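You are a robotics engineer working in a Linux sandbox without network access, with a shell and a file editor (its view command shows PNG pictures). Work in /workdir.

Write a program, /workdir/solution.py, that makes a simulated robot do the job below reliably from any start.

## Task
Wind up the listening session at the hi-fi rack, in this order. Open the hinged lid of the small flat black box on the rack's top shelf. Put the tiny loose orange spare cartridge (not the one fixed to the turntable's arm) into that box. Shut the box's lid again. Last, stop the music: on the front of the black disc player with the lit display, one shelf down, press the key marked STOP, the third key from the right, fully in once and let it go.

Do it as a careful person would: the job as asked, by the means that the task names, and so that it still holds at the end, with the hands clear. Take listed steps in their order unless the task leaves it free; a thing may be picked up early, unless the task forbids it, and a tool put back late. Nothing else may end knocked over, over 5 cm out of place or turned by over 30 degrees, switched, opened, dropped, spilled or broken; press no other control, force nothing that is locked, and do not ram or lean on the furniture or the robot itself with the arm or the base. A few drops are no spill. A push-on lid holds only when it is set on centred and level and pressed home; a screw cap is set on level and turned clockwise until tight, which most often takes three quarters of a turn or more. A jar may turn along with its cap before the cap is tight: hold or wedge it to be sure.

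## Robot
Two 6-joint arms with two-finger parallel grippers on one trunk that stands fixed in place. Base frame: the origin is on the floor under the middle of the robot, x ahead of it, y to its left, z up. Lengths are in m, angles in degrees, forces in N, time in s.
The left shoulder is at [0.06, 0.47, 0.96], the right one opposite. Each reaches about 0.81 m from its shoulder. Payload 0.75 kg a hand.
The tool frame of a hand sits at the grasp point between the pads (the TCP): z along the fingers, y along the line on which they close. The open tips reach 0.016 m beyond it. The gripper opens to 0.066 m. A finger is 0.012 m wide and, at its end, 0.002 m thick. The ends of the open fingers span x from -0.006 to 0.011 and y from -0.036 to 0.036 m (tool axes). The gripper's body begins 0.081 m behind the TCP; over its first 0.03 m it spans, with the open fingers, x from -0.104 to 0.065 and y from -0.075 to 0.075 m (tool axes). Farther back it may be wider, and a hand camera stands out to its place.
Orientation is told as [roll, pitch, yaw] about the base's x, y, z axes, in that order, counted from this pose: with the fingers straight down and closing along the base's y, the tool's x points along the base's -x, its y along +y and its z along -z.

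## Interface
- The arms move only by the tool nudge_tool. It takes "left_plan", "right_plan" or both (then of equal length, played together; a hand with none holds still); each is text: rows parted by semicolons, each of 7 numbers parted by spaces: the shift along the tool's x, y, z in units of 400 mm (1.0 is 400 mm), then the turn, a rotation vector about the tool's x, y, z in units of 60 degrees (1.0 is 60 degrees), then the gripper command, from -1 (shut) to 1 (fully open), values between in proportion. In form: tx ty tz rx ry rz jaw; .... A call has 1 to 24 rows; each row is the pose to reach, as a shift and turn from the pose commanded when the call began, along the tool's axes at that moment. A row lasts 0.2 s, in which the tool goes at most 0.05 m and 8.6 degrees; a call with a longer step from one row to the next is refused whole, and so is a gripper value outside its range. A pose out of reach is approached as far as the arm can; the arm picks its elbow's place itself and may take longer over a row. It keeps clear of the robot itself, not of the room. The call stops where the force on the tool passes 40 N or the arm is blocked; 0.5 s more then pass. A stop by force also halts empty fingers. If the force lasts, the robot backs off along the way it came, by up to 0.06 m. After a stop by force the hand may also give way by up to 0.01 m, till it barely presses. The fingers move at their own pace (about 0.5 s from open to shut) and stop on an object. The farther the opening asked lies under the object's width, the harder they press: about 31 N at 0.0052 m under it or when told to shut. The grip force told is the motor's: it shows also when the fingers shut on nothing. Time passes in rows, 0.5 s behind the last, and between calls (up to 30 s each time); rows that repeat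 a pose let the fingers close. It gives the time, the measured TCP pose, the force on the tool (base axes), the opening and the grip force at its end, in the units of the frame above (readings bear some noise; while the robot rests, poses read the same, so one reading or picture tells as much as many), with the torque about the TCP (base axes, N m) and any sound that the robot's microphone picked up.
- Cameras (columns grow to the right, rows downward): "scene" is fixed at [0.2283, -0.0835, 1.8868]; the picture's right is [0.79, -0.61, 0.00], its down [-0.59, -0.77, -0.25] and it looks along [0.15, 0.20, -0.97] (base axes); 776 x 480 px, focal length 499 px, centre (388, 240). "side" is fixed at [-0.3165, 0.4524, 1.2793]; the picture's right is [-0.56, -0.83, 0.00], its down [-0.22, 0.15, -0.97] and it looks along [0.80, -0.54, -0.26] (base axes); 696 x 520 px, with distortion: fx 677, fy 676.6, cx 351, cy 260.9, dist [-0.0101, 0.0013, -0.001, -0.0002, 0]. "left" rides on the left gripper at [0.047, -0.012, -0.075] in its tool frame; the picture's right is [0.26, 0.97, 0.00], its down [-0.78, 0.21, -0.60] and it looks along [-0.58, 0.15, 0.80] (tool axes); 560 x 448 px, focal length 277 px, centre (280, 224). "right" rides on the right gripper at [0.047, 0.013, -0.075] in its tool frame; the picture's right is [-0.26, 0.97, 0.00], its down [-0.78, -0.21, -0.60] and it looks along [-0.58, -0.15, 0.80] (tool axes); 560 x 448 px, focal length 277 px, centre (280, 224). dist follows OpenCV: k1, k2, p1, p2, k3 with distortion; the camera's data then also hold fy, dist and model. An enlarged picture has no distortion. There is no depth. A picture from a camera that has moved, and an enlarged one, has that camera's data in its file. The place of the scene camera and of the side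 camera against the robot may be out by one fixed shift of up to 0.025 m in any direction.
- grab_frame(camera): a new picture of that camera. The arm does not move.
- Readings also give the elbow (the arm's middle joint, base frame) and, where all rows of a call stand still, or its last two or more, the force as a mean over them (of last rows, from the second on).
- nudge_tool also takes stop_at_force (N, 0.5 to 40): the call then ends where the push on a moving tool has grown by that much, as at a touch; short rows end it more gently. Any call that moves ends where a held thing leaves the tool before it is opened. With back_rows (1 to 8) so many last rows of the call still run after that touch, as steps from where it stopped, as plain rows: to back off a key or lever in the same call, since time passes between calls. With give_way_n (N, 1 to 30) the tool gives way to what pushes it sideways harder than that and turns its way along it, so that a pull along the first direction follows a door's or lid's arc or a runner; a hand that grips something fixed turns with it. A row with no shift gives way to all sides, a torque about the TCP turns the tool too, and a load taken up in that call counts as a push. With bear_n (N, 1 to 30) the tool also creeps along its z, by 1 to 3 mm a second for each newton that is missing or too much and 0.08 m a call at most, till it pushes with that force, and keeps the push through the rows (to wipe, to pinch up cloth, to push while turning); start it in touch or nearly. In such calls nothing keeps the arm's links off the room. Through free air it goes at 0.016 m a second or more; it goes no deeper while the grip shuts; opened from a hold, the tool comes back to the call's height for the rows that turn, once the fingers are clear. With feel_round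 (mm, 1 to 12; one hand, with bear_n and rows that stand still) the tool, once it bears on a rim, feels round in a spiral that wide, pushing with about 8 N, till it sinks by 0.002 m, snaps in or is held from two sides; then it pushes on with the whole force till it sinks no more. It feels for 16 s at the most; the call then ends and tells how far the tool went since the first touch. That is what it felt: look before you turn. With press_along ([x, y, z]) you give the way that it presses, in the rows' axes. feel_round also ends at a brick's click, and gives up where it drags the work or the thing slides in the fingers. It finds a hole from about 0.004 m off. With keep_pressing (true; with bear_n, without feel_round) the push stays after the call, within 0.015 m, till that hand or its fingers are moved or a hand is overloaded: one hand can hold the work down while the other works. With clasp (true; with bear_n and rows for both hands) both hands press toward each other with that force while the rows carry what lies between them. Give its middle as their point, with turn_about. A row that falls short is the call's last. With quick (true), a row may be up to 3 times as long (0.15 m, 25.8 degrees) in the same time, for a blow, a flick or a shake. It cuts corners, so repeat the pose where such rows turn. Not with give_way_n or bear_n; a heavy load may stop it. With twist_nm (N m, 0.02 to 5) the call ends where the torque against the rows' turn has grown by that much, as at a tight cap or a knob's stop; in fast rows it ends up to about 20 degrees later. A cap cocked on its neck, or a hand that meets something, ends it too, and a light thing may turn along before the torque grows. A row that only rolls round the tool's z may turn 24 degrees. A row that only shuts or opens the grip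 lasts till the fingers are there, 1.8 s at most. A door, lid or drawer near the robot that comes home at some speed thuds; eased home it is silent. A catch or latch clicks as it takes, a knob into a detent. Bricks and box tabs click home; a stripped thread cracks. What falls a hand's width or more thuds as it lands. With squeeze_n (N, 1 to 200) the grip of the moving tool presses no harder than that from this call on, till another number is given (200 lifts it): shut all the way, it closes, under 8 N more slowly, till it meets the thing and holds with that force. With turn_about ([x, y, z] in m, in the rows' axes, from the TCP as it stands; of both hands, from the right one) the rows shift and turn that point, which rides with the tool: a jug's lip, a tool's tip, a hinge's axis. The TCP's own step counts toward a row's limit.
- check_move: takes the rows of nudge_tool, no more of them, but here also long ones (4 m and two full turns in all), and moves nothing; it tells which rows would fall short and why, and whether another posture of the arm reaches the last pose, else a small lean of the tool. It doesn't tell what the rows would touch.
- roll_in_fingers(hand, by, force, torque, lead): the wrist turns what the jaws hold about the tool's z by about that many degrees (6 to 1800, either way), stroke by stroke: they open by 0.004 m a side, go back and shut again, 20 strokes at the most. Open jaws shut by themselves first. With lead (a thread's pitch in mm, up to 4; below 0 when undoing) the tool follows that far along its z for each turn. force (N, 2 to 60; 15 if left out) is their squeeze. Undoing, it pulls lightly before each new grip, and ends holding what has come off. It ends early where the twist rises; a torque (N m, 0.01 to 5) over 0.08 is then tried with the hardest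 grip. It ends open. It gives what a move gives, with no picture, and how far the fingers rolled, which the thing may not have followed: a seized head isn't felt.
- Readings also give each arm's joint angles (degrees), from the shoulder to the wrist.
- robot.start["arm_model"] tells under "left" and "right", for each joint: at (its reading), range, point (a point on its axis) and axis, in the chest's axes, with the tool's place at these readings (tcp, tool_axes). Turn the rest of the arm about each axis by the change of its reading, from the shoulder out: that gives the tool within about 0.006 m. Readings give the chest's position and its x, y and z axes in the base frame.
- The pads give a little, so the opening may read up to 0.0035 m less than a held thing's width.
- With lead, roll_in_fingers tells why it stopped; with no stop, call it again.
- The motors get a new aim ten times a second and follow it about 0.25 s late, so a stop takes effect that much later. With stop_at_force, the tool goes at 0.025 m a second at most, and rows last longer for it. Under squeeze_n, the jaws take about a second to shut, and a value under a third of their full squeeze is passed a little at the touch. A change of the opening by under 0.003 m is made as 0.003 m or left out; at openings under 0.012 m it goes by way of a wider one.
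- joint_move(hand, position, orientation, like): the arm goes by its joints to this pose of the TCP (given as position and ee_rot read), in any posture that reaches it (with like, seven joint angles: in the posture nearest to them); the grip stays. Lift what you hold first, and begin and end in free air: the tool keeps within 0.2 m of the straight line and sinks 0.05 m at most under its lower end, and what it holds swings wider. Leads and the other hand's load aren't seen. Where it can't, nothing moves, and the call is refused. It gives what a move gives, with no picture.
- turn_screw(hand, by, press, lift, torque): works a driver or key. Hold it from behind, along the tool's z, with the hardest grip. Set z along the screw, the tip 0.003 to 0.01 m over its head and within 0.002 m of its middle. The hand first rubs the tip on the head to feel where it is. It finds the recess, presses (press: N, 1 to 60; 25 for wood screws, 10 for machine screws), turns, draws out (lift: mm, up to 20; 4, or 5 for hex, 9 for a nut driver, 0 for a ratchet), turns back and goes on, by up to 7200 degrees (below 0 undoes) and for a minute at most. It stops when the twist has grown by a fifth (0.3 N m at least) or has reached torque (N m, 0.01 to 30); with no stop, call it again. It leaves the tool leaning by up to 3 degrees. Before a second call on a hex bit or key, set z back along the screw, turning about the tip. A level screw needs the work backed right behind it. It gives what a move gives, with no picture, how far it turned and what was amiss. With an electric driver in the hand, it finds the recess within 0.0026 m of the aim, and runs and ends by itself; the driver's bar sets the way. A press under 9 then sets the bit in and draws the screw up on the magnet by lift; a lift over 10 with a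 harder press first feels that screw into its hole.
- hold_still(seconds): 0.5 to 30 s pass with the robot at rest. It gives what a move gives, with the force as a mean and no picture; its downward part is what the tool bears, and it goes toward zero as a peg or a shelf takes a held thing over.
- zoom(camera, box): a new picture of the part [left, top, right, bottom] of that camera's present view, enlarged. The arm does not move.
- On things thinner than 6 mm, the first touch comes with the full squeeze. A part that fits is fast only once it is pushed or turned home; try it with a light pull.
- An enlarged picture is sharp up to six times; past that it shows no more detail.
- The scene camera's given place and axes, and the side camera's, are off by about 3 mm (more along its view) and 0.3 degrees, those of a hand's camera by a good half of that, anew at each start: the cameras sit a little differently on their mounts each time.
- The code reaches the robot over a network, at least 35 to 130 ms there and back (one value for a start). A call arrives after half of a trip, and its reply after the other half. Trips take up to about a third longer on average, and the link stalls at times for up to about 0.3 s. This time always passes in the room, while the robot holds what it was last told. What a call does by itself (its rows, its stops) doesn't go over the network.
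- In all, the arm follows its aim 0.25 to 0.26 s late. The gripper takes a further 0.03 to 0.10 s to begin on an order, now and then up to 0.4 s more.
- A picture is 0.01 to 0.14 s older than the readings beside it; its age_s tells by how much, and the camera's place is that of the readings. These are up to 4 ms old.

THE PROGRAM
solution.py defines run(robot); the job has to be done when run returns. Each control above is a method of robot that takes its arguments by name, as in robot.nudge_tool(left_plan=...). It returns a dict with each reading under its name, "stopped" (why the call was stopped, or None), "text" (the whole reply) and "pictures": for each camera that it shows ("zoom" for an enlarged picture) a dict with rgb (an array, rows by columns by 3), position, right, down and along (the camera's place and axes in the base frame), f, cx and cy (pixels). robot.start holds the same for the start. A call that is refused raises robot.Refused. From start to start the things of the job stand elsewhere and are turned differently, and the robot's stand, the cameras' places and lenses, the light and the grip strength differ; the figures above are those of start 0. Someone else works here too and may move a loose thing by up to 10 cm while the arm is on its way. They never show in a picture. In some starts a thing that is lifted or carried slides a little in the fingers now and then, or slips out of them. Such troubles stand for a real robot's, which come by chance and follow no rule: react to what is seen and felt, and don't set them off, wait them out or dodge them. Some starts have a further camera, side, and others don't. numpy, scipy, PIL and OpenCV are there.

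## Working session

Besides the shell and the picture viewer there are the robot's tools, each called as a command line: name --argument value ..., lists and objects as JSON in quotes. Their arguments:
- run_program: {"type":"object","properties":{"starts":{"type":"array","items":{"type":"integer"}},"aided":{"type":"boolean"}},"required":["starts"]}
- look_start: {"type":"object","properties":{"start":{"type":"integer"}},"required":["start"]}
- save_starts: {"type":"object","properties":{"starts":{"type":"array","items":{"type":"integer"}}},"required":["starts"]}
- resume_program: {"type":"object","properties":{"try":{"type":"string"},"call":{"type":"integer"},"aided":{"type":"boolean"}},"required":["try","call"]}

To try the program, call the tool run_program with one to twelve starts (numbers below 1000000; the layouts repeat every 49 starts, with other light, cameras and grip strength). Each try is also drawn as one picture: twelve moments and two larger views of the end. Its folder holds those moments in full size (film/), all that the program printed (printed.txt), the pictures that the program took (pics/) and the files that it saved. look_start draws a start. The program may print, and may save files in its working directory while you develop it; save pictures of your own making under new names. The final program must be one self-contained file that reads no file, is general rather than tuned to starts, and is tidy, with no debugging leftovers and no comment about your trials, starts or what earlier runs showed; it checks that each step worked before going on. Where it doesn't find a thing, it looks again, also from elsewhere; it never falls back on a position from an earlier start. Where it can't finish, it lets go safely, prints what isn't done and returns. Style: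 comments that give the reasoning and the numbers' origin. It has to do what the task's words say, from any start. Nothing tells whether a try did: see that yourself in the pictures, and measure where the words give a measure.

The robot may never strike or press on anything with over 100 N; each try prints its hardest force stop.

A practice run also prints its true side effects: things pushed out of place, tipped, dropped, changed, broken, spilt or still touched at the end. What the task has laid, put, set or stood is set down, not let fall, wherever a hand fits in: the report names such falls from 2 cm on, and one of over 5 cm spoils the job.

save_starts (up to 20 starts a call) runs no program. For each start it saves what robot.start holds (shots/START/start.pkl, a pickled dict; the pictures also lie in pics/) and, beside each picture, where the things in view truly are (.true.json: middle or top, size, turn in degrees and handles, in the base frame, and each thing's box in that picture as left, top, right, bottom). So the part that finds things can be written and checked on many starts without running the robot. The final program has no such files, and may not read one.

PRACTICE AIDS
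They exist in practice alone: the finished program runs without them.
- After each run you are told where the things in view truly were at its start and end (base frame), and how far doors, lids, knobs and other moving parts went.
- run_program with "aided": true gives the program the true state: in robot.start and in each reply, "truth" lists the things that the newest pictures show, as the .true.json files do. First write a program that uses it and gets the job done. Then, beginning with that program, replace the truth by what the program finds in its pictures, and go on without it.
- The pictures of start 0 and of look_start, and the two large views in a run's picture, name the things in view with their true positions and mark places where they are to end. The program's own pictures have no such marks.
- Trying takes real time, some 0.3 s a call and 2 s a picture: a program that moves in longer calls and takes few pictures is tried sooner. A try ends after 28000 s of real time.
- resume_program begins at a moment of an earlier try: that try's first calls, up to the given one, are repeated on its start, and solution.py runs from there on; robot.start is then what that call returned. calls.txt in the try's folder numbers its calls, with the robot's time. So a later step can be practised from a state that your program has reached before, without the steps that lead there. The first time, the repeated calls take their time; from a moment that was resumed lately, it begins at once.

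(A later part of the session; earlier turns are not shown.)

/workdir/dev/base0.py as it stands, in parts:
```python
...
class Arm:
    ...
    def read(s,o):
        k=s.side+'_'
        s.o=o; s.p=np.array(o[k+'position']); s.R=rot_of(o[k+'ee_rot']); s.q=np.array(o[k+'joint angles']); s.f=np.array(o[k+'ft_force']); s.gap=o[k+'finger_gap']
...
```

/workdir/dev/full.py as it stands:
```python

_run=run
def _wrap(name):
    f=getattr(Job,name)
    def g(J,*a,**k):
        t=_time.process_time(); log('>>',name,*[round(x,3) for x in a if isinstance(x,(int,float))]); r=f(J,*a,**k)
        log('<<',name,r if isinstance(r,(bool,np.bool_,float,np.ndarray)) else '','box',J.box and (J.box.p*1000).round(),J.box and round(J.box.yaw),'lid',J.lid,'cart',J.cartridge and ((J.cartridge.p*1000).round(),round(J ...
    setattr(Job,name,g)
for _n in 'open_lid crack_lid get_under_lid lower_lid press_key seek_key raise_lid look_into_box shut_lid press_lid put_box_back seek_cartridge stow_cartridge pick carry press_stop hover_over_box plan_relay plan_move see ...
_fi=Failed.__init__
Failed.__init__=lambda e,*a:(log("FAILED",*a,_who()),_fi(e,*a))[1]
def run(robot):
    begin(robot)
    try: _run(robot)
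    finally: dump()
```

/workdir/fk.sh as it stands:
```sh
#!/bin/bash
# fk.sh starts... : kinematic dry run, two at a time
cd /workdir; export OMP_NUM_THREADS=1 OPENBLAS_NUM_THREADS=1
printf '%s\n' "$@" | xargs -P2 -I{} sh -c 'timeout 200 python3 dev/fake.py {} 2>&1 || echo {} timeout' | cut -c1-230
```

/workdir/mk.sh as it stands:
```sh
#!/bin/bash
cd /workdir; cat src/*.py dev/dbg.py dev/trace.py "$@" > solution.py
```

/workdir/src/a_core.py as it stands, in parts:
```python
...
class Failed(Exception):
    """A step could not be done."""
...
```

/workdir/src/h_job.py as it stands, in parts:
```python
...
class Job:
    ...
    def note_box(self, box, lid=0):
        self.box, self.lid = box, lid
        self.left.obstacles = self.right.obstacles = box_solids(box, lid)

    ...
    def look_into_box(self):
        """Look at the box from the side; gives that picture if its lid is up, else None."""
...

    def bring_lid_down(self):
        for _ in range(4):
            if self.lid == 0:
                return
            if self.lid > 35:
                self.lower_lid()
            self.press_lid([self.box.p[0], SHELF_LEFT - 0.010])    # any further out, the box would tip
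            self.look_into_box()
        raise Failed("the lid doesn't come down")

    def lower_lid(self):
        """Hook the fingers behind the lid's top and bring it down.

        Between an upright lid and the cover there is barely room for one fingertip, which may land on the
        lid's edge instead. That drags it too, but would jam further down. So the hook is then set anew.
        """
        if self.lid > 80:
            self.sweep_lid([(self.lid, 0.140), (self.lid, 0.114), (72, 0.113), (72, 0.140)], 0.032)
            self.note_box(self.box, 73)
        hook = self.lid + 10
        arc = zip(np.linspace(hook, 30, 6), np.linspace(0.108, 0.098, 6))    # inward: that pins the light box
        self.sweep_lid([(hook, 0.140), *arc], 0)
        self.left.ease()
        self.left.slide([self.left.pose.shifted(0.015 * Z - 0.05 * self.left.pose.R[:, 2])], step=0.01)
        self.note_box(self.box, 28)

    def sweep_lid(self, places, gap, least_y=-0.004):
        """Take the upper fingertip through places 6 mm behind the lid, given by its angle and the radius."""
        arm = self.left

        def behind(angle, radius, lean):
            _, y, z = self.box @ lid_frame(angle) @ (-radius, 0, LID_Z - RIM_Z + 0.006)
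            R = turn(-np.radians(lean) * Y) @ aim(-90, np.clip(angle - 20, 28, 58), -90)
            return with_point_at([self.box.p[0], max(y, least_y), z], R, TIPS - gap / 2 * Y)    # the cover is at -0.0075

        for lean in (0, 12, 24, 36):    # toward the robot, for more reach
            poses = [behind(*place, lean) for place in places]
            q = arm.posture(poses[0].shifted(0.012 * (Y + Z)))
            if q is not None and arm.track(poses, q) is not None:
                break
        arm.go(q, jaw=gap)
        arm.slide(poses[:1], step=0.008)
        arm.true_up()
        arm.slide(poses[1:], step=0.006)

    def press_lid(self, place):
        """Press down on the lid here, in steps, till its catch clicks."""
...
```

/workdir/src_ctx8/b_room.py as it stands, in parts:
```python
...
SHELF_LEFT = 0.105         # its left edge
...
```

```bash
cd /workdir; python3 - <<'E'
p='src/h_job.py'; s=open(p).read()
old=s[s.index("    def bring_lid_down(self):"):s.index("        hook = self.lid + 10")]
new='''    def bring_lid_down(self):
        for hook_y in (0, 0.005, -0.005, 0.003, -0.003, 0.008):    # an upright lid is at y 0 to 0.008
            if self.lid == 0:
                return
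            if self.lid > 35:
                self.lower_lid(hook_y)
            self.press_lid([self.box.p[0], SHELF_LEFT - 0.010])    # any further out, the box would tip
            self.look_into_box()
        if self.lid:
            raise Failed("the lid doesn't come down")

    def lower_lid(self, hook_y):
        """Hook the fingers behind the lid's top, at this y if it is upright, and bring it down.

        Between an upright lid and the cover there is barely room for one fingertip, which may land on the
        lid's edge instead. That drags it too, but would jam further down. So the hook is then set anew.
        """
        if self.lid > 80:
            self.sweep_lid([(self.lid, 0.140), (self.lid, 0.114), (72, 0.113), (72, 0.140)], 0.032, hook_y)
            self.note_box(self.box, 73)
'''
s=s.replace(old,new)
s=s.replace("def sweep_lid(self, places, gap, least_y=-0.004):","def sweep_lid(self, places, gap, least_y=0.0):").replace("TIPS - gap / 2 * Y)    # the cover is at -0.0075","TIPS - gap / 2 * Y)")
open(p,'w').write(s)
E
grep -A4 '>> lower_lid' runs/057_start55/trace.txt | cut -c1-110;  grep -A8 '>> lower_lid' runs/057_start55/trace.txt | tail -4| cut -c1-110; ./mk.sh dev/full.py; ./fk.sh 0 5
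```

```text
>> lower_lid
sweep_lid:1190   l n13 t210 tip 62 21 172 h-71 d56 g32 f -25 3 -10 | box 63 67 13 y-90 t0 lid 90.0 | c 66 80 1
sweep_lid:1191   l n4  t211 tip 63 10 159 h-71 d56 g32 f 0 1 4 | box 63 67 13 y-90 t0 lid 90.0 | c 66 80 13 y-
sweep_lid:1193   l n17 t215 tip 64 49 162 h-74 d50 g32 f -19 0 -8 | box 63 67 13 y-90 t0 lid 90.0 | c 66 80 13
sweep_lid:1190   l n18 t219 tip 60 21 180 h-71 d56 g0 f -10 3 -2 | box 63 67 13 y-90 t0 lid 90.0 | c 66 80 13 
sweep_lid:1191   l n4  t221 tip 62 11 166 h-70 d56 g0 f 7 -1 6 | box 63 67 13 y-90 t0 lid 90.0 | c 66 80 13 y-
sweep_lid:1193   l n27 t227 tip 66 102 100 h-81 d26 g0 f -2 13 13 | box 68 65 23 y-90 t10 lid 26.1 | c 69 74 2
lower_lid:1173   l n8  t229 tip 59 146 131 h-82 d25 g0 f 2 0 -7 | box 68 64 13 y-90 t0 lid 30.8 | c 69 73 13 y
<< lower_lid  box [63. 65. -0.] -89 lid 28 cart (array([69., 77., 13.]), 160) cpu 0.3
0 [0. 0.] cart -0.32 -73 rows 1270 room 15 stroke:1032 r h17 d45 ->y-0.19 h15 l h15 d45 ->y0.08 h-19 Done. 11s
5 [-0.15  0.05] cart -0.27 0 rows 1147 room -1 thread:1363 l h0 d45 ->y0.08 h-20 Done. 12s
```

run_program --starts '[55,69,49,52,53,56,58,68,70,73]' --aided true

```text
start 55: the program ran to its end; ended at 386 s after 187 calls; force stops 0; side effects: none; picture: runs/060_start55/film.png
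truly, at the start (base frame, m): stylus box lid middle [0.501, 0.306, 0.916], turned to -0.0 degrees (shut 0.0, open 105.0); spare cartridge middle [0.503, -0.066, 0.893], turned 1.0 degrees; stylus box middle [0.502, 0.306, 0.899], turned -77.0 degrees; disc player stop key middle [0.548, -0.108, 0.701], slid to -0.0 (shut 0.0, open 0.002); brass weight middle [0.565, 0.186, 0.986], turned -90.0 degrees; fir cone middle [0.601, -0.728, 0.967], turned -96.0 degrees; black turntable start key middle [0.565, -0.161, 0.98], slid to -0.0 (shut 0.0, open 0.002)
truly, at the end (base frame, m): stylus box lid middle [0.501, 0.305, 0.916], turned to -0.0 degrees (shut 0.0, open 105.0); spare cartridge middle [0.489, 0.304, 0.899], turned 82.0 degrees; stylus box middle [0.502, 0.305, 0.899], turned -77.0 degrees; disc player stop key middle [0.548, -0.108, 0.701], slid to -0.0 (shut 0.0, open 0.002)
truly, parts that move: stylus box lid turns from 0 (shut) to 105 (open) degrees: -0 at the start, -0 to 90 on the way, -0 at the end; disc player stop key slides from 0 (shut) to 2 (open) mm: -0 at the start, -0 to 2 on the way, -0 at the end; black turntable start key slides from 0 (shut) to 2 (open) mm: -0 at the start, -0 to -0 on the way, -0 at the end; turntable lid turns from 0 (shut) to 75 (open) degrees: -0 at the start, -0 to -0 on the way, -0 at the end; black turntable platter turns from 0 (shut) to 360 (open) degrees: -0 at the start, -0 to -0 on the way, 0 at the end; black turntable speed key slides from 0 (shut) to 2 (open) mm: -0 at the start, -0 to -0 on the way, -0 at the end; disc tray slides from 0 (shut) to 150 (open) mm: 0 at the start, 0 to 0 on the way, 0 at the end; disc player open key slides from 0 (shut) to 2 (open) mm: -0 at the start, -0 to -0 on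 the way, -0 at the end
Done.

start 69: the program ran to its end; ended at 368 s after 164 calls; force stops 0; side effects: none; picture: runs/060_start69/film.png
truly, at the start (base frame, m): stylus box lid middle [0.432, 0.35, 0.916], turned to -0.0 degrees (shut 0.0, open 105.0); spare cartridge middle [0.354, -0.031, 0.893], turned -168.0 degrees; stylus box middle [0.431, 0.35, 0.899], turned 83.0 degrees; disc player stop key middle [0.398, -0.058, 0.701], slid to -0.0 (shut 0.0, open 0.002); brass weight middle [0.415, 0.236, 0.986], turned -90.0 degrees; fir cone middle [0.451, -0.678, 0.967], turned -96.0 degrees; fir cone middle [0.399, -0.805, 0.965], turned 76.0 degrees; black turntable start key middle [0.415, -0.111, 0.98], slid to -0.0 (shut 0.0, open 0.002); record middle [0.59, 0.104, 0.995], turned -90.0 degrees
truly, at the end (base frame, m): stylus box lid middle [0.44, 0.348, 0.916], turned to -0.0 degrees (shut 0.0, open 105.0); spare cartridge middle [0.451, 0.336, 0.899], turned 69.0 degrees; stylus box middle [0.439, 0.348, 0.899], turned 87.0 degrees; disc player stop key middle [0.398, -0.058, 0.701], slid to -0.0 (shut 0.0, open 0.002); fir cone middle [0.451, -0.678, 0.967], turned -96.0 degrees; brass weight middle [0.415, 0.236, 0.986], turned -90.0 degrees; fir cone middle [0.399, -0.805, 0.965], turned 76.0 degrees
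truly, parts that move: stylus box lid turns from 0 (shut) to 105 (open) degrees: -0 at the start, -0 to 90 on the way, -0 at the end; disc player stop key slides from 0 (shut) to 2 (open) mm: -0 at the start, -0 to 2 on the way, -0 at the end; black turntable start key slides from 0 (shut) to 2 (open) mm: -0 at the start, -0 to -0 on the way, -0 at the end; turntable lid turns from 0 (shut) to 75 (open) degrees: -0 at the start, -0 to -0 on the way, -0 at the end; black turntable platter turns from 0 (shut) to 360 (open) degrees: -0 at the start, -0 to -0 on the way, 0 at the end; black turntable speed key slides from 0 (shut) to 2 (open) mm: -0 at the start, -0 to -0 on the way, -0 at the end; disc tray slides from 0 (shut) to 150 (open) mm: 0 at the start, 0 to 0 on the way, 0 at the end; disc player open key slides from 0 (shut) to 2 (open) mm: -0 at the start, -0 to -0 on the way, -0 at the end
Done.

start 49: the program ran to its end; ended at 397 s after 191 calls; force stops 0; side effects: none; picture: runs/060_start49/film.png
truly, at the start (base frame, m): stylus box lid middle [0.475, 0.267, 0.916], turned to -0.0 degrees (shut 0.0, open 105.0); spare cartridge middle [0.453, -0.126, 0.893], turned -163.0 degrees; stylus box middle [0.476, 0.267, 0.899], turned -90.0 degrees; disc player stop key middle [0.498, -0.158, 0.701], slid to -0.0 (shut 0.0, open 0.002); brass weight middle [0.515, 0.136, 0.986], turned -90.0 degrees; black turntable start key middle [0.515, -0.211, 0.98], slid to -0.0 (shut 0.0, open 0.002); black turntable speed key middle [0.515, -0.171, 0.98], slid to -0.0 (shut 0.0, open 0.002); fir cone middle [0.551, -0.778, 0.967], turned -96.0 degrees
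truly, at the end (base frame, m): stylus box lid middle [0.475, 0.263, 0.916], turned to -0.0 degrees (shut 0.0, open 105.0); spare cartridge middle [0.461, 0.269, 0.899], turned -110.0 degrees; stylus box middle [0.476, 0.263, 0.899], turned -90.0 degrees; disc player stop key middle [0.498, -0.158, 0.701], slid to -0.0 (shut 0.0, open 0.002); black turntable start key middle [0.515, -0.211, 0.98], slid to -0.0 (shut 0.0, open 0.002)
truly, parts that move: stylus box lid turns from 0 (shut) to 105 (open) degrees: -0 at the start, -0 to 90 on the way, -0 at the end; disc player stop key slides from 0 (shut) to 2 (open) mm: -0 at the start, -0 to 2 on the way, -0 at the end; black turntable start key slides from 0 (shut) to 2 (open) mm: -0 at the start, -0 to -0 on the way, -0 at the end; black turntable speed key slides from 0 (shut) to 2 (open) mm: -0 at the start, -0 to -0 on the way, -0 at the end; turntable lid turns from 0 (shut) to 75 (open) degrees: -0 at the start, -0 to -0 on the way, -0 at the end; black turntable platter turns from 0 (shut) to 360 (open) degrees: -0 at the start, -0 to -0 on the way, 0 at the end; disc player open key slides from 0 (shut) to 2 (open) mm: -0 at the start, -0 to -0 on the way, -0 at the end; disc tray slides from 0 (shut) to 150 (open) mm: 0 at the start, 0 to 0 on the way, 0 at the end
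Done.

start 52: the program ran to its end; ended at 378 s after 178 calls; force stops 0; side effects: none; picture: runs/060_start52/film.png
truly, at the start (base frame, m): stylus box lid middle [0.479, 0.295, 0.916], turned to -0.0 degrees (shut 0.0, open 105.0); spare cartridge middle [0.452, -0.075, 0.893], turned 14.0 degrees; stylus box middle [0.48, 0.295, 0.899], turned -90.0 degrees; disc player stop key middle [0.498, -0.108, 0.701], slid to -0.0 (shut 0.0, open 0.002); brass weight middle [0.515, 0.186, 0.986], turned -90.0 degrees; fir cone middle [0.551, -0.728, 0.967], turned -96.0 degrees; black turntable start key middle [0.515, -0.161, 0.98], slid to -0.0 (shut 0.0, open 0.002); black turntable speed key middle [0.515, -0.121, 0.98], slid to -0.0 (shut 0.0, open 0.002)
truly, at the end (base frame, m): stylus box lid middle [0.484, 0.293, 0.916], turned to -0.0 degrees (shut 0.0, open 105.0); spare cartridge middle [0.469, 0.297, 0.899], turned 84.0 degrees; stylus box middle [0.485, 0.293, 0.899], turned -95.0 degrees; disc player stop key middle [0.498, -0.108, 0.701], slid to -0.0 (shut 0.0, open 0.002); fir cone middle [0.551, -0.728, 0.967], turned -96.0 degrees
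truly, parts that move: stylus box lid turns from 0 (shut) to 105 (open) degrees: -0 at the start, -0 to 90 on the way, -0 at the end; disc player stop key slides from 0 (shut) to 2 (open) mm: -0 at the start, -0 to 2 on the way, -0 at the end; black turntable start key slides from 0 (shut) to 2 (open) mm: -0 at the start, -0 to -0 on the way, -0 at the end; black turntable speed key slides from 0 (shut) to 2 (open) mm: -0 at the start, -0 to -0 on the way, -0 at the end; turntable lid turns from 0 (shut) to 75 (open) degrees: -0 at the start, -0 to -0 on the way, -0 at the end; black turntable platter turns from 0 (shut) to 360 (open) degrees: -0 at the start, -0 to -0 on the way, 0 at the end; disc tray slides from 0 (shut) to 150 (open) mm: 0 at the start, 0 to 0 on the way, 0 at the end; disc player open key slides from 0 (shut) to 2 (open) mm: -0 at the start, -0 to -0 on the way, -0 at the end
Done.

start 53: the program ran to its end; ended at 420 s after 199 calls; force stops 0; side effects: none; picture: runs/060_start53/film.png
truly, at the start (base frame, m): stylus box lid middle [0.479, 0.195, 0.916], turned to -0.0 degrees (shut 0.0, open 105.0); spare cartridge middle [0.452, -0.159, 0.893], turned -14.0 degrees; stylus box middle [0.48, 0.195, 0.899], turned -90.0 degrees; disc player stop key middle [0.498, -0.208, 0.701], slid to -0.0 (shut 0.0, open 0.002); brass weight middle [0.515, 0.086, 0.986], turned -90.0 degrees; black turntable speed key middle [0.515, -0.221, 0.98], slid to -0.0 (shut 0.0, open 0.002); black turntable start key middle [0.515, -0.261, 0.98], slid to -0.0 (shut 0.0, open 0.002); turntable lid middle [0.671, -0.096, 1.028], turned to -0.0 degrees (shut 0.0, open 75.0); record middle [0.69, -0.046, 0.995], turned -90.0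 degrees; black turntable platter middle [0.69, -0.046, 0.981], turned to -0.0 degrees (shut 0.0, open 360.0); black turntable middle [0.677, -0.096, 0.952], turned -90.0 degrees
truly, at the end (base frame, m): stylus box lid middle [0.484, 0.197, 0.916], turned to -0.0 degrees (shut 0.0, open 105.0); spare cartridge middle [0.475, 0.209, 0.899], turned -19.0 degrees; stylus box middle [0.485, 0.197, 0.899], turned -90.0 degrees; disc player stop key middle [0.498, -0.208, 0.701], slid to -0.0 (shut 0.0, open 0.002); black turntable start key middle [0.515, -0.261, 0.98], slid to -0.0 (shut 0.0, open 0.002); black turntable speed key middle [0.515, -0.221, 0.98], slid to -0.0 (shut 0.0, open 0.002)
truly, parts that move: stylus box lid turns from 0 (shut) to 105 (open) degrees: -0 at the start, -0 to 90 on the way, -0 at the end; disc player stop key slides from 0 (shut) to 2 (open) mm: -0 at the start, -0 to 0.9 on the way, -0 at the end; black turntable speed key slides from 0 (shut) to 2 (open) mm: -0 at the start, -0 to -0 on the way, -0 at the end; black turntable start key slides from 0 (shut) to 2 (open) mm: -0 at the start, -0 to -0 on the way, -0 at the end; turntable lid turns from 0 (shut) to 75 (open) degrees: -0 at the start, -0 to -0 on the way, -0 at the end; black turntable platter turns from 0 (shut) to 360 (open) degrees: -0 at the start, -0 to -0 on the way, 0 at the end; disc tray slides from 0 (shut) to 150 (open) mm: 0 at the start, 0 to 0 on the way, 0 at the end; disc player open key slides from 0 (shut) to 2 (open) mm: -0 at the start, -0 to -0 on the way, -0 at the end
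Done.

start 56: the program ran to its end; ended at 359 s after 165 calls; force stops 0; side effects: none; picture: runs/060_start56/film.png
truly, at the start (base frame, m): stylus box lid middle [0.41, 0.159, 0.916], turned to -0.0 degrees (shut 0.0, open 105.0); spare cartridge middle [0.357, -0.18, 0.893], turned -90.0 degrees; stylus box middle [0.411, 0.159, 0.899], turned -103.0 degrees; disc player stop key middle [0.398, -0.258, 0.701], slid to -0.0 (shut 0.0, open 0.002); brass weight middle [0.415, 0.036, 0.986], turned -90.0 degrees; black turntable speed key middle [0.415, -0.271, 0.98], slid to -0.0 (shut 0.0, open 0.002); black turntable start key middle [0.415, -0.311, 0.98], slid to -0.0 (shut 0.0, open 0.002); turntable lid middle [0.571, -0.146, 1.028], turned to -0.0 degrees (shut 0.0, open 75.0); record middle [0.59, -0.096, 0.995], turned -90.0 degrees; black turntable platter middle [0.59, -0.096, 0.981], turned to -0.0 degrees (shut 0.0, open 360.0); black turntable middle [0.577, -0.146, 0.952], turned -90.0 degrees
truly, at the end (base frame, m): stylus box lid middle [0.407, 0.165, 0.916], turned to -0.0 degrees (shut 0.0, open 105.0); spare cartridge middle [0.401, 0.175, 0.899], turned -45.0 degrees; stylus box middle [0.408, 0.164, 0.899], turned -103.0 degrees; disc player stop key middle [0.398, -0.258, 0.701], slid to -0.0 (shut 0.0, open 0.002); black turntable start key middle [0.415, -0.311, 0.98], slid to -0.0 (shut 0.0, open 0.002); black turntable speed key middle [0.415, -0.271, 0.98], slid to -0.0 (shut 0.0, open 0.002); fir cone middle [0.453, 0.772, 0.967], turned -86.0 degrees
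truly, parts that move: stylus box lid turns from 0 (shut) to 105 (open) degrees: -0 at the start, -0 to 90 on the way, -0 at the end; disc player stop key slides from 0 (shut) to 2 (open) mm: -0 at the start, -0 to 2 on the way, -0 at the end; black turntable speed key slides from 0 (shut) to 2 (open) mm: -0 at the start, -0 to -0 on the way, -0 at the end; black turntable start key slides from 0 (shut) to 2 (open) mm: -0 at the start, -0 to -0 on the way, -0 at the end; turntable lid turns from 0 (shut) to 75 (open) degrees: -0 at the start, -0 to -0 on the way, -0 at the end; black turntable platter turns from 0 (shut) to 360 (open) degrees: -0 at the start, -0 to -0 on the way, 0 at the end; disc tray slides from 0 (shut) to 150 (open) mm: 0 at the start, 0 to 0 on the way, 0 at the end; disc player open key slides from 0 (shut) to 2 (open) mm: -0 at the start, -0 to -0 on the way, -0 at the end
Done.

start 58: the program ran to its end; ended at 376 s after 176 calls; force stops 0; side effects: none; picture: runs/060_start58/film.png
truly, at the start (base frame, m): stylus box lid middle [0.446, 0.219, 0.916], turned to -0.0 degrees (shut 0.0, open 105.0); spare cartridge middle [0.407, -0.13, 0.893], turned -90.0 degrees; stylus box middle [0.445, 0.219, 0.899], turned 94.0 degrees; disc player stop key middle [0.448, -0.208, 0.701], slid to -0.0 (shut 0.0, open 0.002); brass weight middle [0.465, 0.086, 0.986], turned -90.0 degrees; black turntable start key middle [0.465, -0.261, 0.98], slid to -0.0 (shut 0.0, open 0.002); black turntable speed key middle [0.465, -0.221, 0.98], slid to -0.0 (shut 0.0, open 0.002); record middle [0.64, -0.046, 0.995], turned -90.0 degrees; turntable lid middle [0.621, -0.096, 1.028], turned to -0.0 degrees (shut 0.0, open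 75.0); black turntable platter middle [0.64, -0.046, 0.981], turned to -0.0 degrees (shut 0.0, open 360.0); fir cone middle [0.501, -0.828, 0.967], turned -96.0 degrees
truly, at the end (base frame, m): stylus box lid middle [0.443, 0.223, 0.916], turned to -0.0 degrees (shut 0.0, open 105.0); spare cartridge middle [0.457, 0.212, 0.899], turned 168.0 degrees; stylus box middle [0.442, 0.223, 0.899], turned 99.0 degrees; disc player stop key middle [0.448, -0.208, 0.701], slid to -0.0 (shut 0.0, open 0.002); black turntable start key middle [0.465, -0.261, 0.98], slid to -0.0 (shut 0.0, open 0.002); black turntable speed key middle [0.465, -0.221, 0.98], slid to -0.0 (shut 0.0, open 0.002)
truly, parts that move: stylus box lid turns from 0 (shut) to 105 (open) degrees: -0 at the start, -0 to 90.1 on the way, -0 at the end; disc player stop key slides from 0 (shut) to 2 (open) mm: -0 at the start, -0 to 2 on the way, -0 at the end; black turntable start key slides from 0 (shut) to 2 (open) mm: -0 at the start, -0 to -0 on the way, -0 at the end; black turntable speed key slides from 0 (shut) to 2 (open) mm: -0 at the start, -0 to -0 on the way, -0 at the end; turntable lid turns from 0 (shut) to 75 (open) degrees: -0 at the start, -0 to -0 on the way, -0 at the end; black turntable platter turns from 0 (shut) to 360 (open) degrees: -0 at the start, -0 to -0 on the way, 0 at the end; disc tray slides from 0 (shut) to 150 (open) mm: 0 at the start, 0 to 0 on the way, 0 at the end; disc player open key slides from 0 (shut) to 2 (open) mm: -0 at the start, -0 to -0 on the way, -0 at the end
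Done.

start 68: the program ran to its end; ended at 376 s after 176 calls; force stops 0; side effects: none; picture: runs/060_start68/film.png
truly, at the start (base frame, m): stylus box lid middle [0.429, 0.245, 0.916], turned to -0.0 degrees (shut 0.0, open 105.0); spare cartridge middle [0.402, -0.073, 0.893], turned 176.0 degrees; stylus box middle [0.43, 0.245, 0.899], turned -90.0 degrees; disc player stop key middle [0.448, -0.158, 0.701], slid to -0.0 (shut 0.0, open 0.002); brass weight middle [0.465, 0.136, 0.986], turned -90.0 degrees; black turntable start key middle [0.465, -0.211, 0.98], slid to -0.0 (shut 0.0, open 0.002); black turntable speed key middle [0.465, -0.171, 0.98], slid to -0.0 (shut 0.0, open 0.002); fir cone middle [0.501, -0.778, 0.967], turned -96.0 degrees; record middle [0.64, 0.004, 0.995], turned -90.0 degrees; turntable lid middle [0.621, -0.046, 1.028], turned to -0.0 degrees (shut 0.0, open 75.0); fir cone middle [0.49, 0.035, 0.791], turned -86.0 degrees; black turntable platter middle [0.64, 0.004, 0.981], turned to -0.0 degrees (shut 0.0, open 360.0)
truly, at the end (base frame, m): stylus box lid middle [0.433, 0.245, 0.916], turned to -0.0 degrees (shut 0.0, open 105.0); spare cartridge middle [0.422, 0.252, 0.899], turned -110.0 degrees; stylus box middle [0.434, 0.245, 0.899], turned -91.0 degrees; disc player stop key middle [0.448, -0.158, 0.701], slid to -0.0 (shut 0.0, open 0.002); black turntable start key middle [0.465, -0.211, 0.98], slid to -0.0 (shut 0.0, open 0.002); black turntable speed key middle [0.465, -0.171, 0.98], slid to -0.0 (shut 0.0, open 0.002)
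truly, parts that move: stylus box lid turns from 0 (shut) to 105 (open) degrees: -0 at the start, -0 to 90 on the way, -0 at the end; disc player stop key slides from 0 (shut) to 2 (open) mm: -0 at the start, -0 to 2 on the way, -0 at the end; black turntable start key slides from 0 (shut) to 2 (open) mm: -0 at the start, -0 to -0 on the way, -0 at the end; black turntable speed key slides from 0 (shut) to 2 (open) mm: -0 at the start, -0 to -0 on the way, -0 at the end; turntable lid turns from 0 (shut) to 75 (open) degrees: -0 at the start, -0 to -0 on the way, -0 at the end; black turntable platter turns from 0 (shut) to 360 (open) degrees: -0 at the start, -0 to -0 on the way, 0 at the end; disc tray slides from 0 (shut) to 150 (open) mm: 0 at the start, 0 to 0 on the way, 0 at the end; disc player open key slides from 0 (shut) to 2 (open) mm: -0 at the start, -0 to -0 on the way, -0 at the end
Done.

start 70: the program ran to its end; ended at 362 s after 170 calls; force stops 0; side effects: none; picture: runs/060_start70/film.png
truly, at the start (base frame, m): stylus box lid middle [0.329, 0.195, 0.916], turned to -0.0 degrees (shut 0.0, open 105.0); spare cartridge middle [0.304, -0.172, 0.893], turned -166.0 degrees; stylus box middle [0.33, 0.195, 0.899], turned -90.0 degrees; disc player stop key middle [0.348, -0.208, 0.701], slid to -0.0 (shut 0.0, open 0.002); brass weight middle [0.365, 0.086, 0.986], turned -90.0 degrees; black turntable start key middle [0.365, -0.261, 0.98], slid to -0.0 (shut 0.0, open 0.002); black turntable speed key middle [0.365, -0.221, 0.98], slid to -0.0 (shut 0.0, open 0.002); black turntable cue lever middle [0.582, -0.276, 0.985], turned to -0.0 degrees (shut 0.0, open 50.0); record middle [0.54, -0.046, 0.995],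 turned -90.0 degrees; black turntable platter middle [0.54, -0.046, 0.981], turned to -0.0 degrees (shut 0.0, open 360.0); turntable lid middle [0.521, -0.096, 1.028], turned to -0.0 degrees (shut 0.0, open 75.0); fir cone middle [0.401, -0.828, 0.967], turned -96.0 degrees; black turntable arm tube middle [0.636, -0.246, 1.022], turned to -0.1 degrees (shut 0.0, open 14.0); fir cone middle [0.39, -0.015, 0.791], turned -86.0 degrees; black turntable tonearm middle [0.643, -0.246, 1.016], turned to -0.0 degrees (shut 0.0, open 51.0); black turntable middle [0.527, -0.096, 0.952], turned -90.0 degrees
truly, at the end (base frame, m): stylus box lid middle [0.334, 0.189, 0.916], turned to -0.0 degrees (shut 0.0, open 105.0); spare cartridge middle [0.323, 0.198, 0.899], turned -27.0 degrees; stylus box middle [0.335, 0.189, 0.899], turned -87.0 degrees; disc player stop key middle [0.348, -0.208, 0.701], slid to -0.0 (shut 0.0, open 0.002); disc player open key middle [0.348, -0.08, 0.701], slid to -0.0 (shut 0.0, open 0.002); disc player play key middle [0.348, -0.13, 0.701], slid to -0.0 (shut 0.0, open 0.002); disc player pause key middle [0.348, -0.17, 0.701], slid to -0.0 (shut 0.0, open 0.002); fir cone middle [0.39, -0.015, 0.791], turned -86.0 degrees; fir cone middle [0.4, -0.19, 0.789], turned -88.0 degrees; disc player back key middle [0.348, -0.248, 0.701], slid to -0.0 (shut 0.0, open 0.002); disc tray middle [0.441, 0.025, 0.726], slid to 0.0 (shut 0.0, open 0.15); disc player power key middle [0.348, 0.085, 0.675], slid to -0.0 (shut 0.0, open 0.002); disc player next key middle [0.348, -0.284, 0.701], slid to -0.0 (shut 0.0, open 0.002); disc player middle [0.525, -0.1, 0.698], turned -90.0 degrees; black turntable speed key middle [0.365, -0.221, 0.98],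 slid to -0.0 (shut 0.0, open 0.002); black turntable middle [0.527, -0.096, 0.952], turned -90.0 degrees
truly, parts that move: stylus box lid turns from 0 (shut) to 105 (open) degrees: -0 at the start, -0 to 90 on the way, -0 at the end; disc player stop key slides from 0 (shut) to 2 (open) mm: -0 at the start, -0 to 2 on the way, -0 at the end; black turntable start key slides from 0 (shut) to 2 (open) mm: -0 at the start, -0 to -0 on the way, -0 at the end; black turntable speed key slides from 0 (shut) to 2 (open) mm: -0 at the start, -0 to -0 on the way, -0 at the end; black turntable cue lever turns from 0 (shut) to 50 (open) degrees: -0 at the start, -0 to -0 on the way, -0 at the end; black turntable platter turns from 0 (shut) to 360 (open) degrees: -0 at the start, -0 to -0 on the way, 0 at the end; turntable lid turns from 0 (shut) to 75 (open) degrees: -0 at the start, -0 to -0 on the way, -0 at the end; black turntable arm tube turns from 0 (shut) to 14 (open) degrees: -0.1 at the start, -0.1 to -0.1 on the way, -0.1 at the end
Done.

start 73: the program ran to its end; ended at 546 s after 245 calls; force stops 0; side effects: none; picture: runs/060_start73/film.png
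truly, at the start (base frame, m): stylus box lid middle [0.429, 0.095, 0.916], turned to -0.0 degrees (shut 0.0, open 105.0); spare cartridge middle [0.406, -0.305, 0.893], turned -2.0 degrees; stylus box middle [0.43, 0.095, 0.899], turned -90.0 degrees; disc player stop key middle [0.448, -0.308, 0.701], slid to -0.0 (shut 0.0, open 0.002); brass weight middle [0.465, -0.014, 0.986], turned -90.0 degrees; black turntable speed key middle [0.465, -0.321, 0.98], slid to -0.0 (shut 0.0, open 0.002); black turntable start key middle [0.465, -0.361, 0.98], slid to -0.0 (shut 0.0, open 0.002); turntable lid middle [0.621, -0.196, 1.028], turned to -0.0 degrees (shut 0.0, open 75.0); record middle [0.64, -0.146, 0.995], turned -90.0 degrees; black turntable platter middle [0.64, -0.146, 0.981], turned to -0.0 degrees (shut 0.0, open 360.0); fir cone middle [0.49, -0.115, 0.791], turned -86.0 degrees; black turntable middle [0.627, -0.196, 0.952], turned -90.0 degrees
truly, at the end (base frame, m): stylus box lid middle [0.427, 0.094, 0.916], turned to -0.0 degrees (shut 0.0, open 105.0); spare cartridge middle [0.418, 0.104, 0.899], turned 62.0 degrees; stylus box middle [0.428, 0.094, 0.899], turned -94.0 degrees; disc player stop key middle [0.448, -0.308, 0.701], slid to -0.0 (shut 0.0, open 0.002); black turntable start key middle [0.465, -0.361, 0.98], slid to -0.0 (shut 0.0, open 0.002); black turntable speed key middle [0.465, -0.321, 0.98], slid to -0.0 (shut 0.0, open 0.002)
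truly, parts that move: stylus box lid turns from 0 (shut) to 105 (open) degrees: -0 at the start, -0 to 90 on the way, -0 at the end; disc player stop key slides from 0 (shut) to 2 (open) mm: -0 at the start, -0 to 2 on the way, -0 at the end; black turntable speed key slides from 0 (shut) to 2 (open) mm: -0 at the start, -0 to -0 on the way, -0 at the end; black turntable start key slides from 0 (shut) to 2 (open) mm: -0 at the start, -0 to -0 on the way, -0 at the end; turntable lid turns from 0 (shut) to 75 (open) degrees: -0 at the start, -0 to -0 on the way, -0 at the end; black turntable platter turns from 0 (shut) to 360 (open) degrees: -0 at the start, -0 to -0 on the way, 0 at the end; disc player power key slides from 0 (shut) to 2 (open) mm: -0 at the start, -0 to -0 on the way, -0 at the end; disc tray slides from 0 (shut) to 150 (open) mm: 0 at the start, 0 to 0 on the way, 0 at the end
Done.
```

```bash
cd /workdir; ./sm.sh 060
```

```text
== 060_start49 [-1.5  4.5 -2.5] Done.
seek_box h(-2,73,0) h(47,90,-17) h(2,87,-48) h(50,80,-89) h(54,65,-89) crack 116/3.4 get_under+ raise(53,67,90) plan_relay pick+ carry pick+ carry lower(51,68,26) press(51,67,0) h(51,67,-89) h(5,73,-39) h(51,71,1) h(-2,69,0) press_key+
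== 060_start52 [ 8.5  3.5 -2. ] Done.
seek_box h(2,51,0) h(46,93,-16) h(-1,90,-39) h(51,89,-66) h(52,69,-97) crack 117/3.0 get_under+ raise(58,67,90) pick+ carry lower(59,67,26) press(59,66,0) h(59,66,-90) h(0,74,-42) h(46,76,-4) h(7,49,-5) press_key+
== 060_start53 [-9.5 -5.5 -3. ] Done.
seek_box h(2,51,0) h(44,86,-21) h(-2,80,-53) h(48,74,-88) h(53,61,-88) crack 122/3.4 get_under+ raise(51,67,90) pick- plan_relay pick+ carry pick+ carry lower(52,67,27) press(54,66,0) h(54,66,-90) h(-3,77,-46) h(42,78,-13) h(7,53,0) press_key+
== 060_start55 [ 1.5  4.  -3. ] Done.
seek_box h(-26,62,13) h(49,92,-6) h(1,87,-31) h(50,88,-55) h(57,65,-99) h(54,65,-93) crack 118/3.0 get_under+ raise(55,67,90) pick+ carry lower(55,67,26) press(58,65,0) h(58,65,-90) h(3,74,-41) h(49,77,-4) h(-26,61,13) press_key+
== 060_start56 [ 1.5 -2.  -2.5] Done.
seek_box h(33,65,-13) h(-2,88,-36) h(50,81,-70) h(53,64,-92) crack 121/3.4 get_under+ raise(57,67,90) pick+ carry lower(57,67,27) press(60,63,0) h(60,63,-89) h(0,78,-44) h(30,70,-13) press_key+
== 060_start58 [ 3.5  2.5 -2.5] Done.
seek_box h(17,75,-176) h(48,77,-140) h(4,75,-92) h(57,62,-92) crack 120/3.4 get_under- get_under+ raise(62,67,90) pick+ carry lower(62,67,27) press(64,64,0) h(64,64,-90) h(5,79,-130) h(50,86,-152) h(15,82,-166) h(14,79,-171) press_key+
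== 060_start68 [ 0.5 -3.  -2.5] Done.
seek_box h(2,51,0) h(47,89,-21) h(1,83,-55) h(54,66,-95) crack 121/3.4 get_under- get_under+ raise(63,67,90) pick+ carry lower(63,67,25) press(64,65,0) h(64,65,-90) h(1,77,-41) h(48,77,-1) h(6,51,-1) press_key+
== 060_start69 [ 3.5  7.  -4.5] Done.
seek_box h(53,56,173) h(7,74,-136) h(58,72,-86) crack 117/3.4 get_under+ raise(55,67,90) pick+ carry lower(54,67,27) press(54,66,0) h(54,66,-90) h(6,77,-129) h(50,85,-149) h(9,83,-169) h(61,54,177) press_key+
== 060_start70 [-1.   2.5 -4. ] Done.
seek_box h(2,51,0) h(46,85,-24) h(3,79,-61) h(57,66,-88) crack 119/4.0 get_under+ raise(58,67,90) pick+ carry lower(59,67,26) press(62,65,0) h(62,65,-89) h(5,74,-47) h(50,74,-6) h(7,45,3) !thread(lean 7) !thread(lean 17) !thread(lean 29) press_key+
== 060_start73 [-3.5  5.   1. ] Done.
seek_box h(2,51,0) h(38,87,-21) h(-4,86,-54) h(41,73,-96) crack 115/4.4 get_under- get_under- h(45,61,-89) h(40,75,-89) crack 115/4.1 get_under- get_under+ raise(41,67,90) plan_relay pick- seek_cartridge pick+ carry plan_relay pick+ carry pick+ carry lower(42,67,25) press(44,63,0) h(44,63,-90) h(-6,77,-50) h(35,80,-28) h(-4,52,-11) h(0,50,-4) press_key+
```

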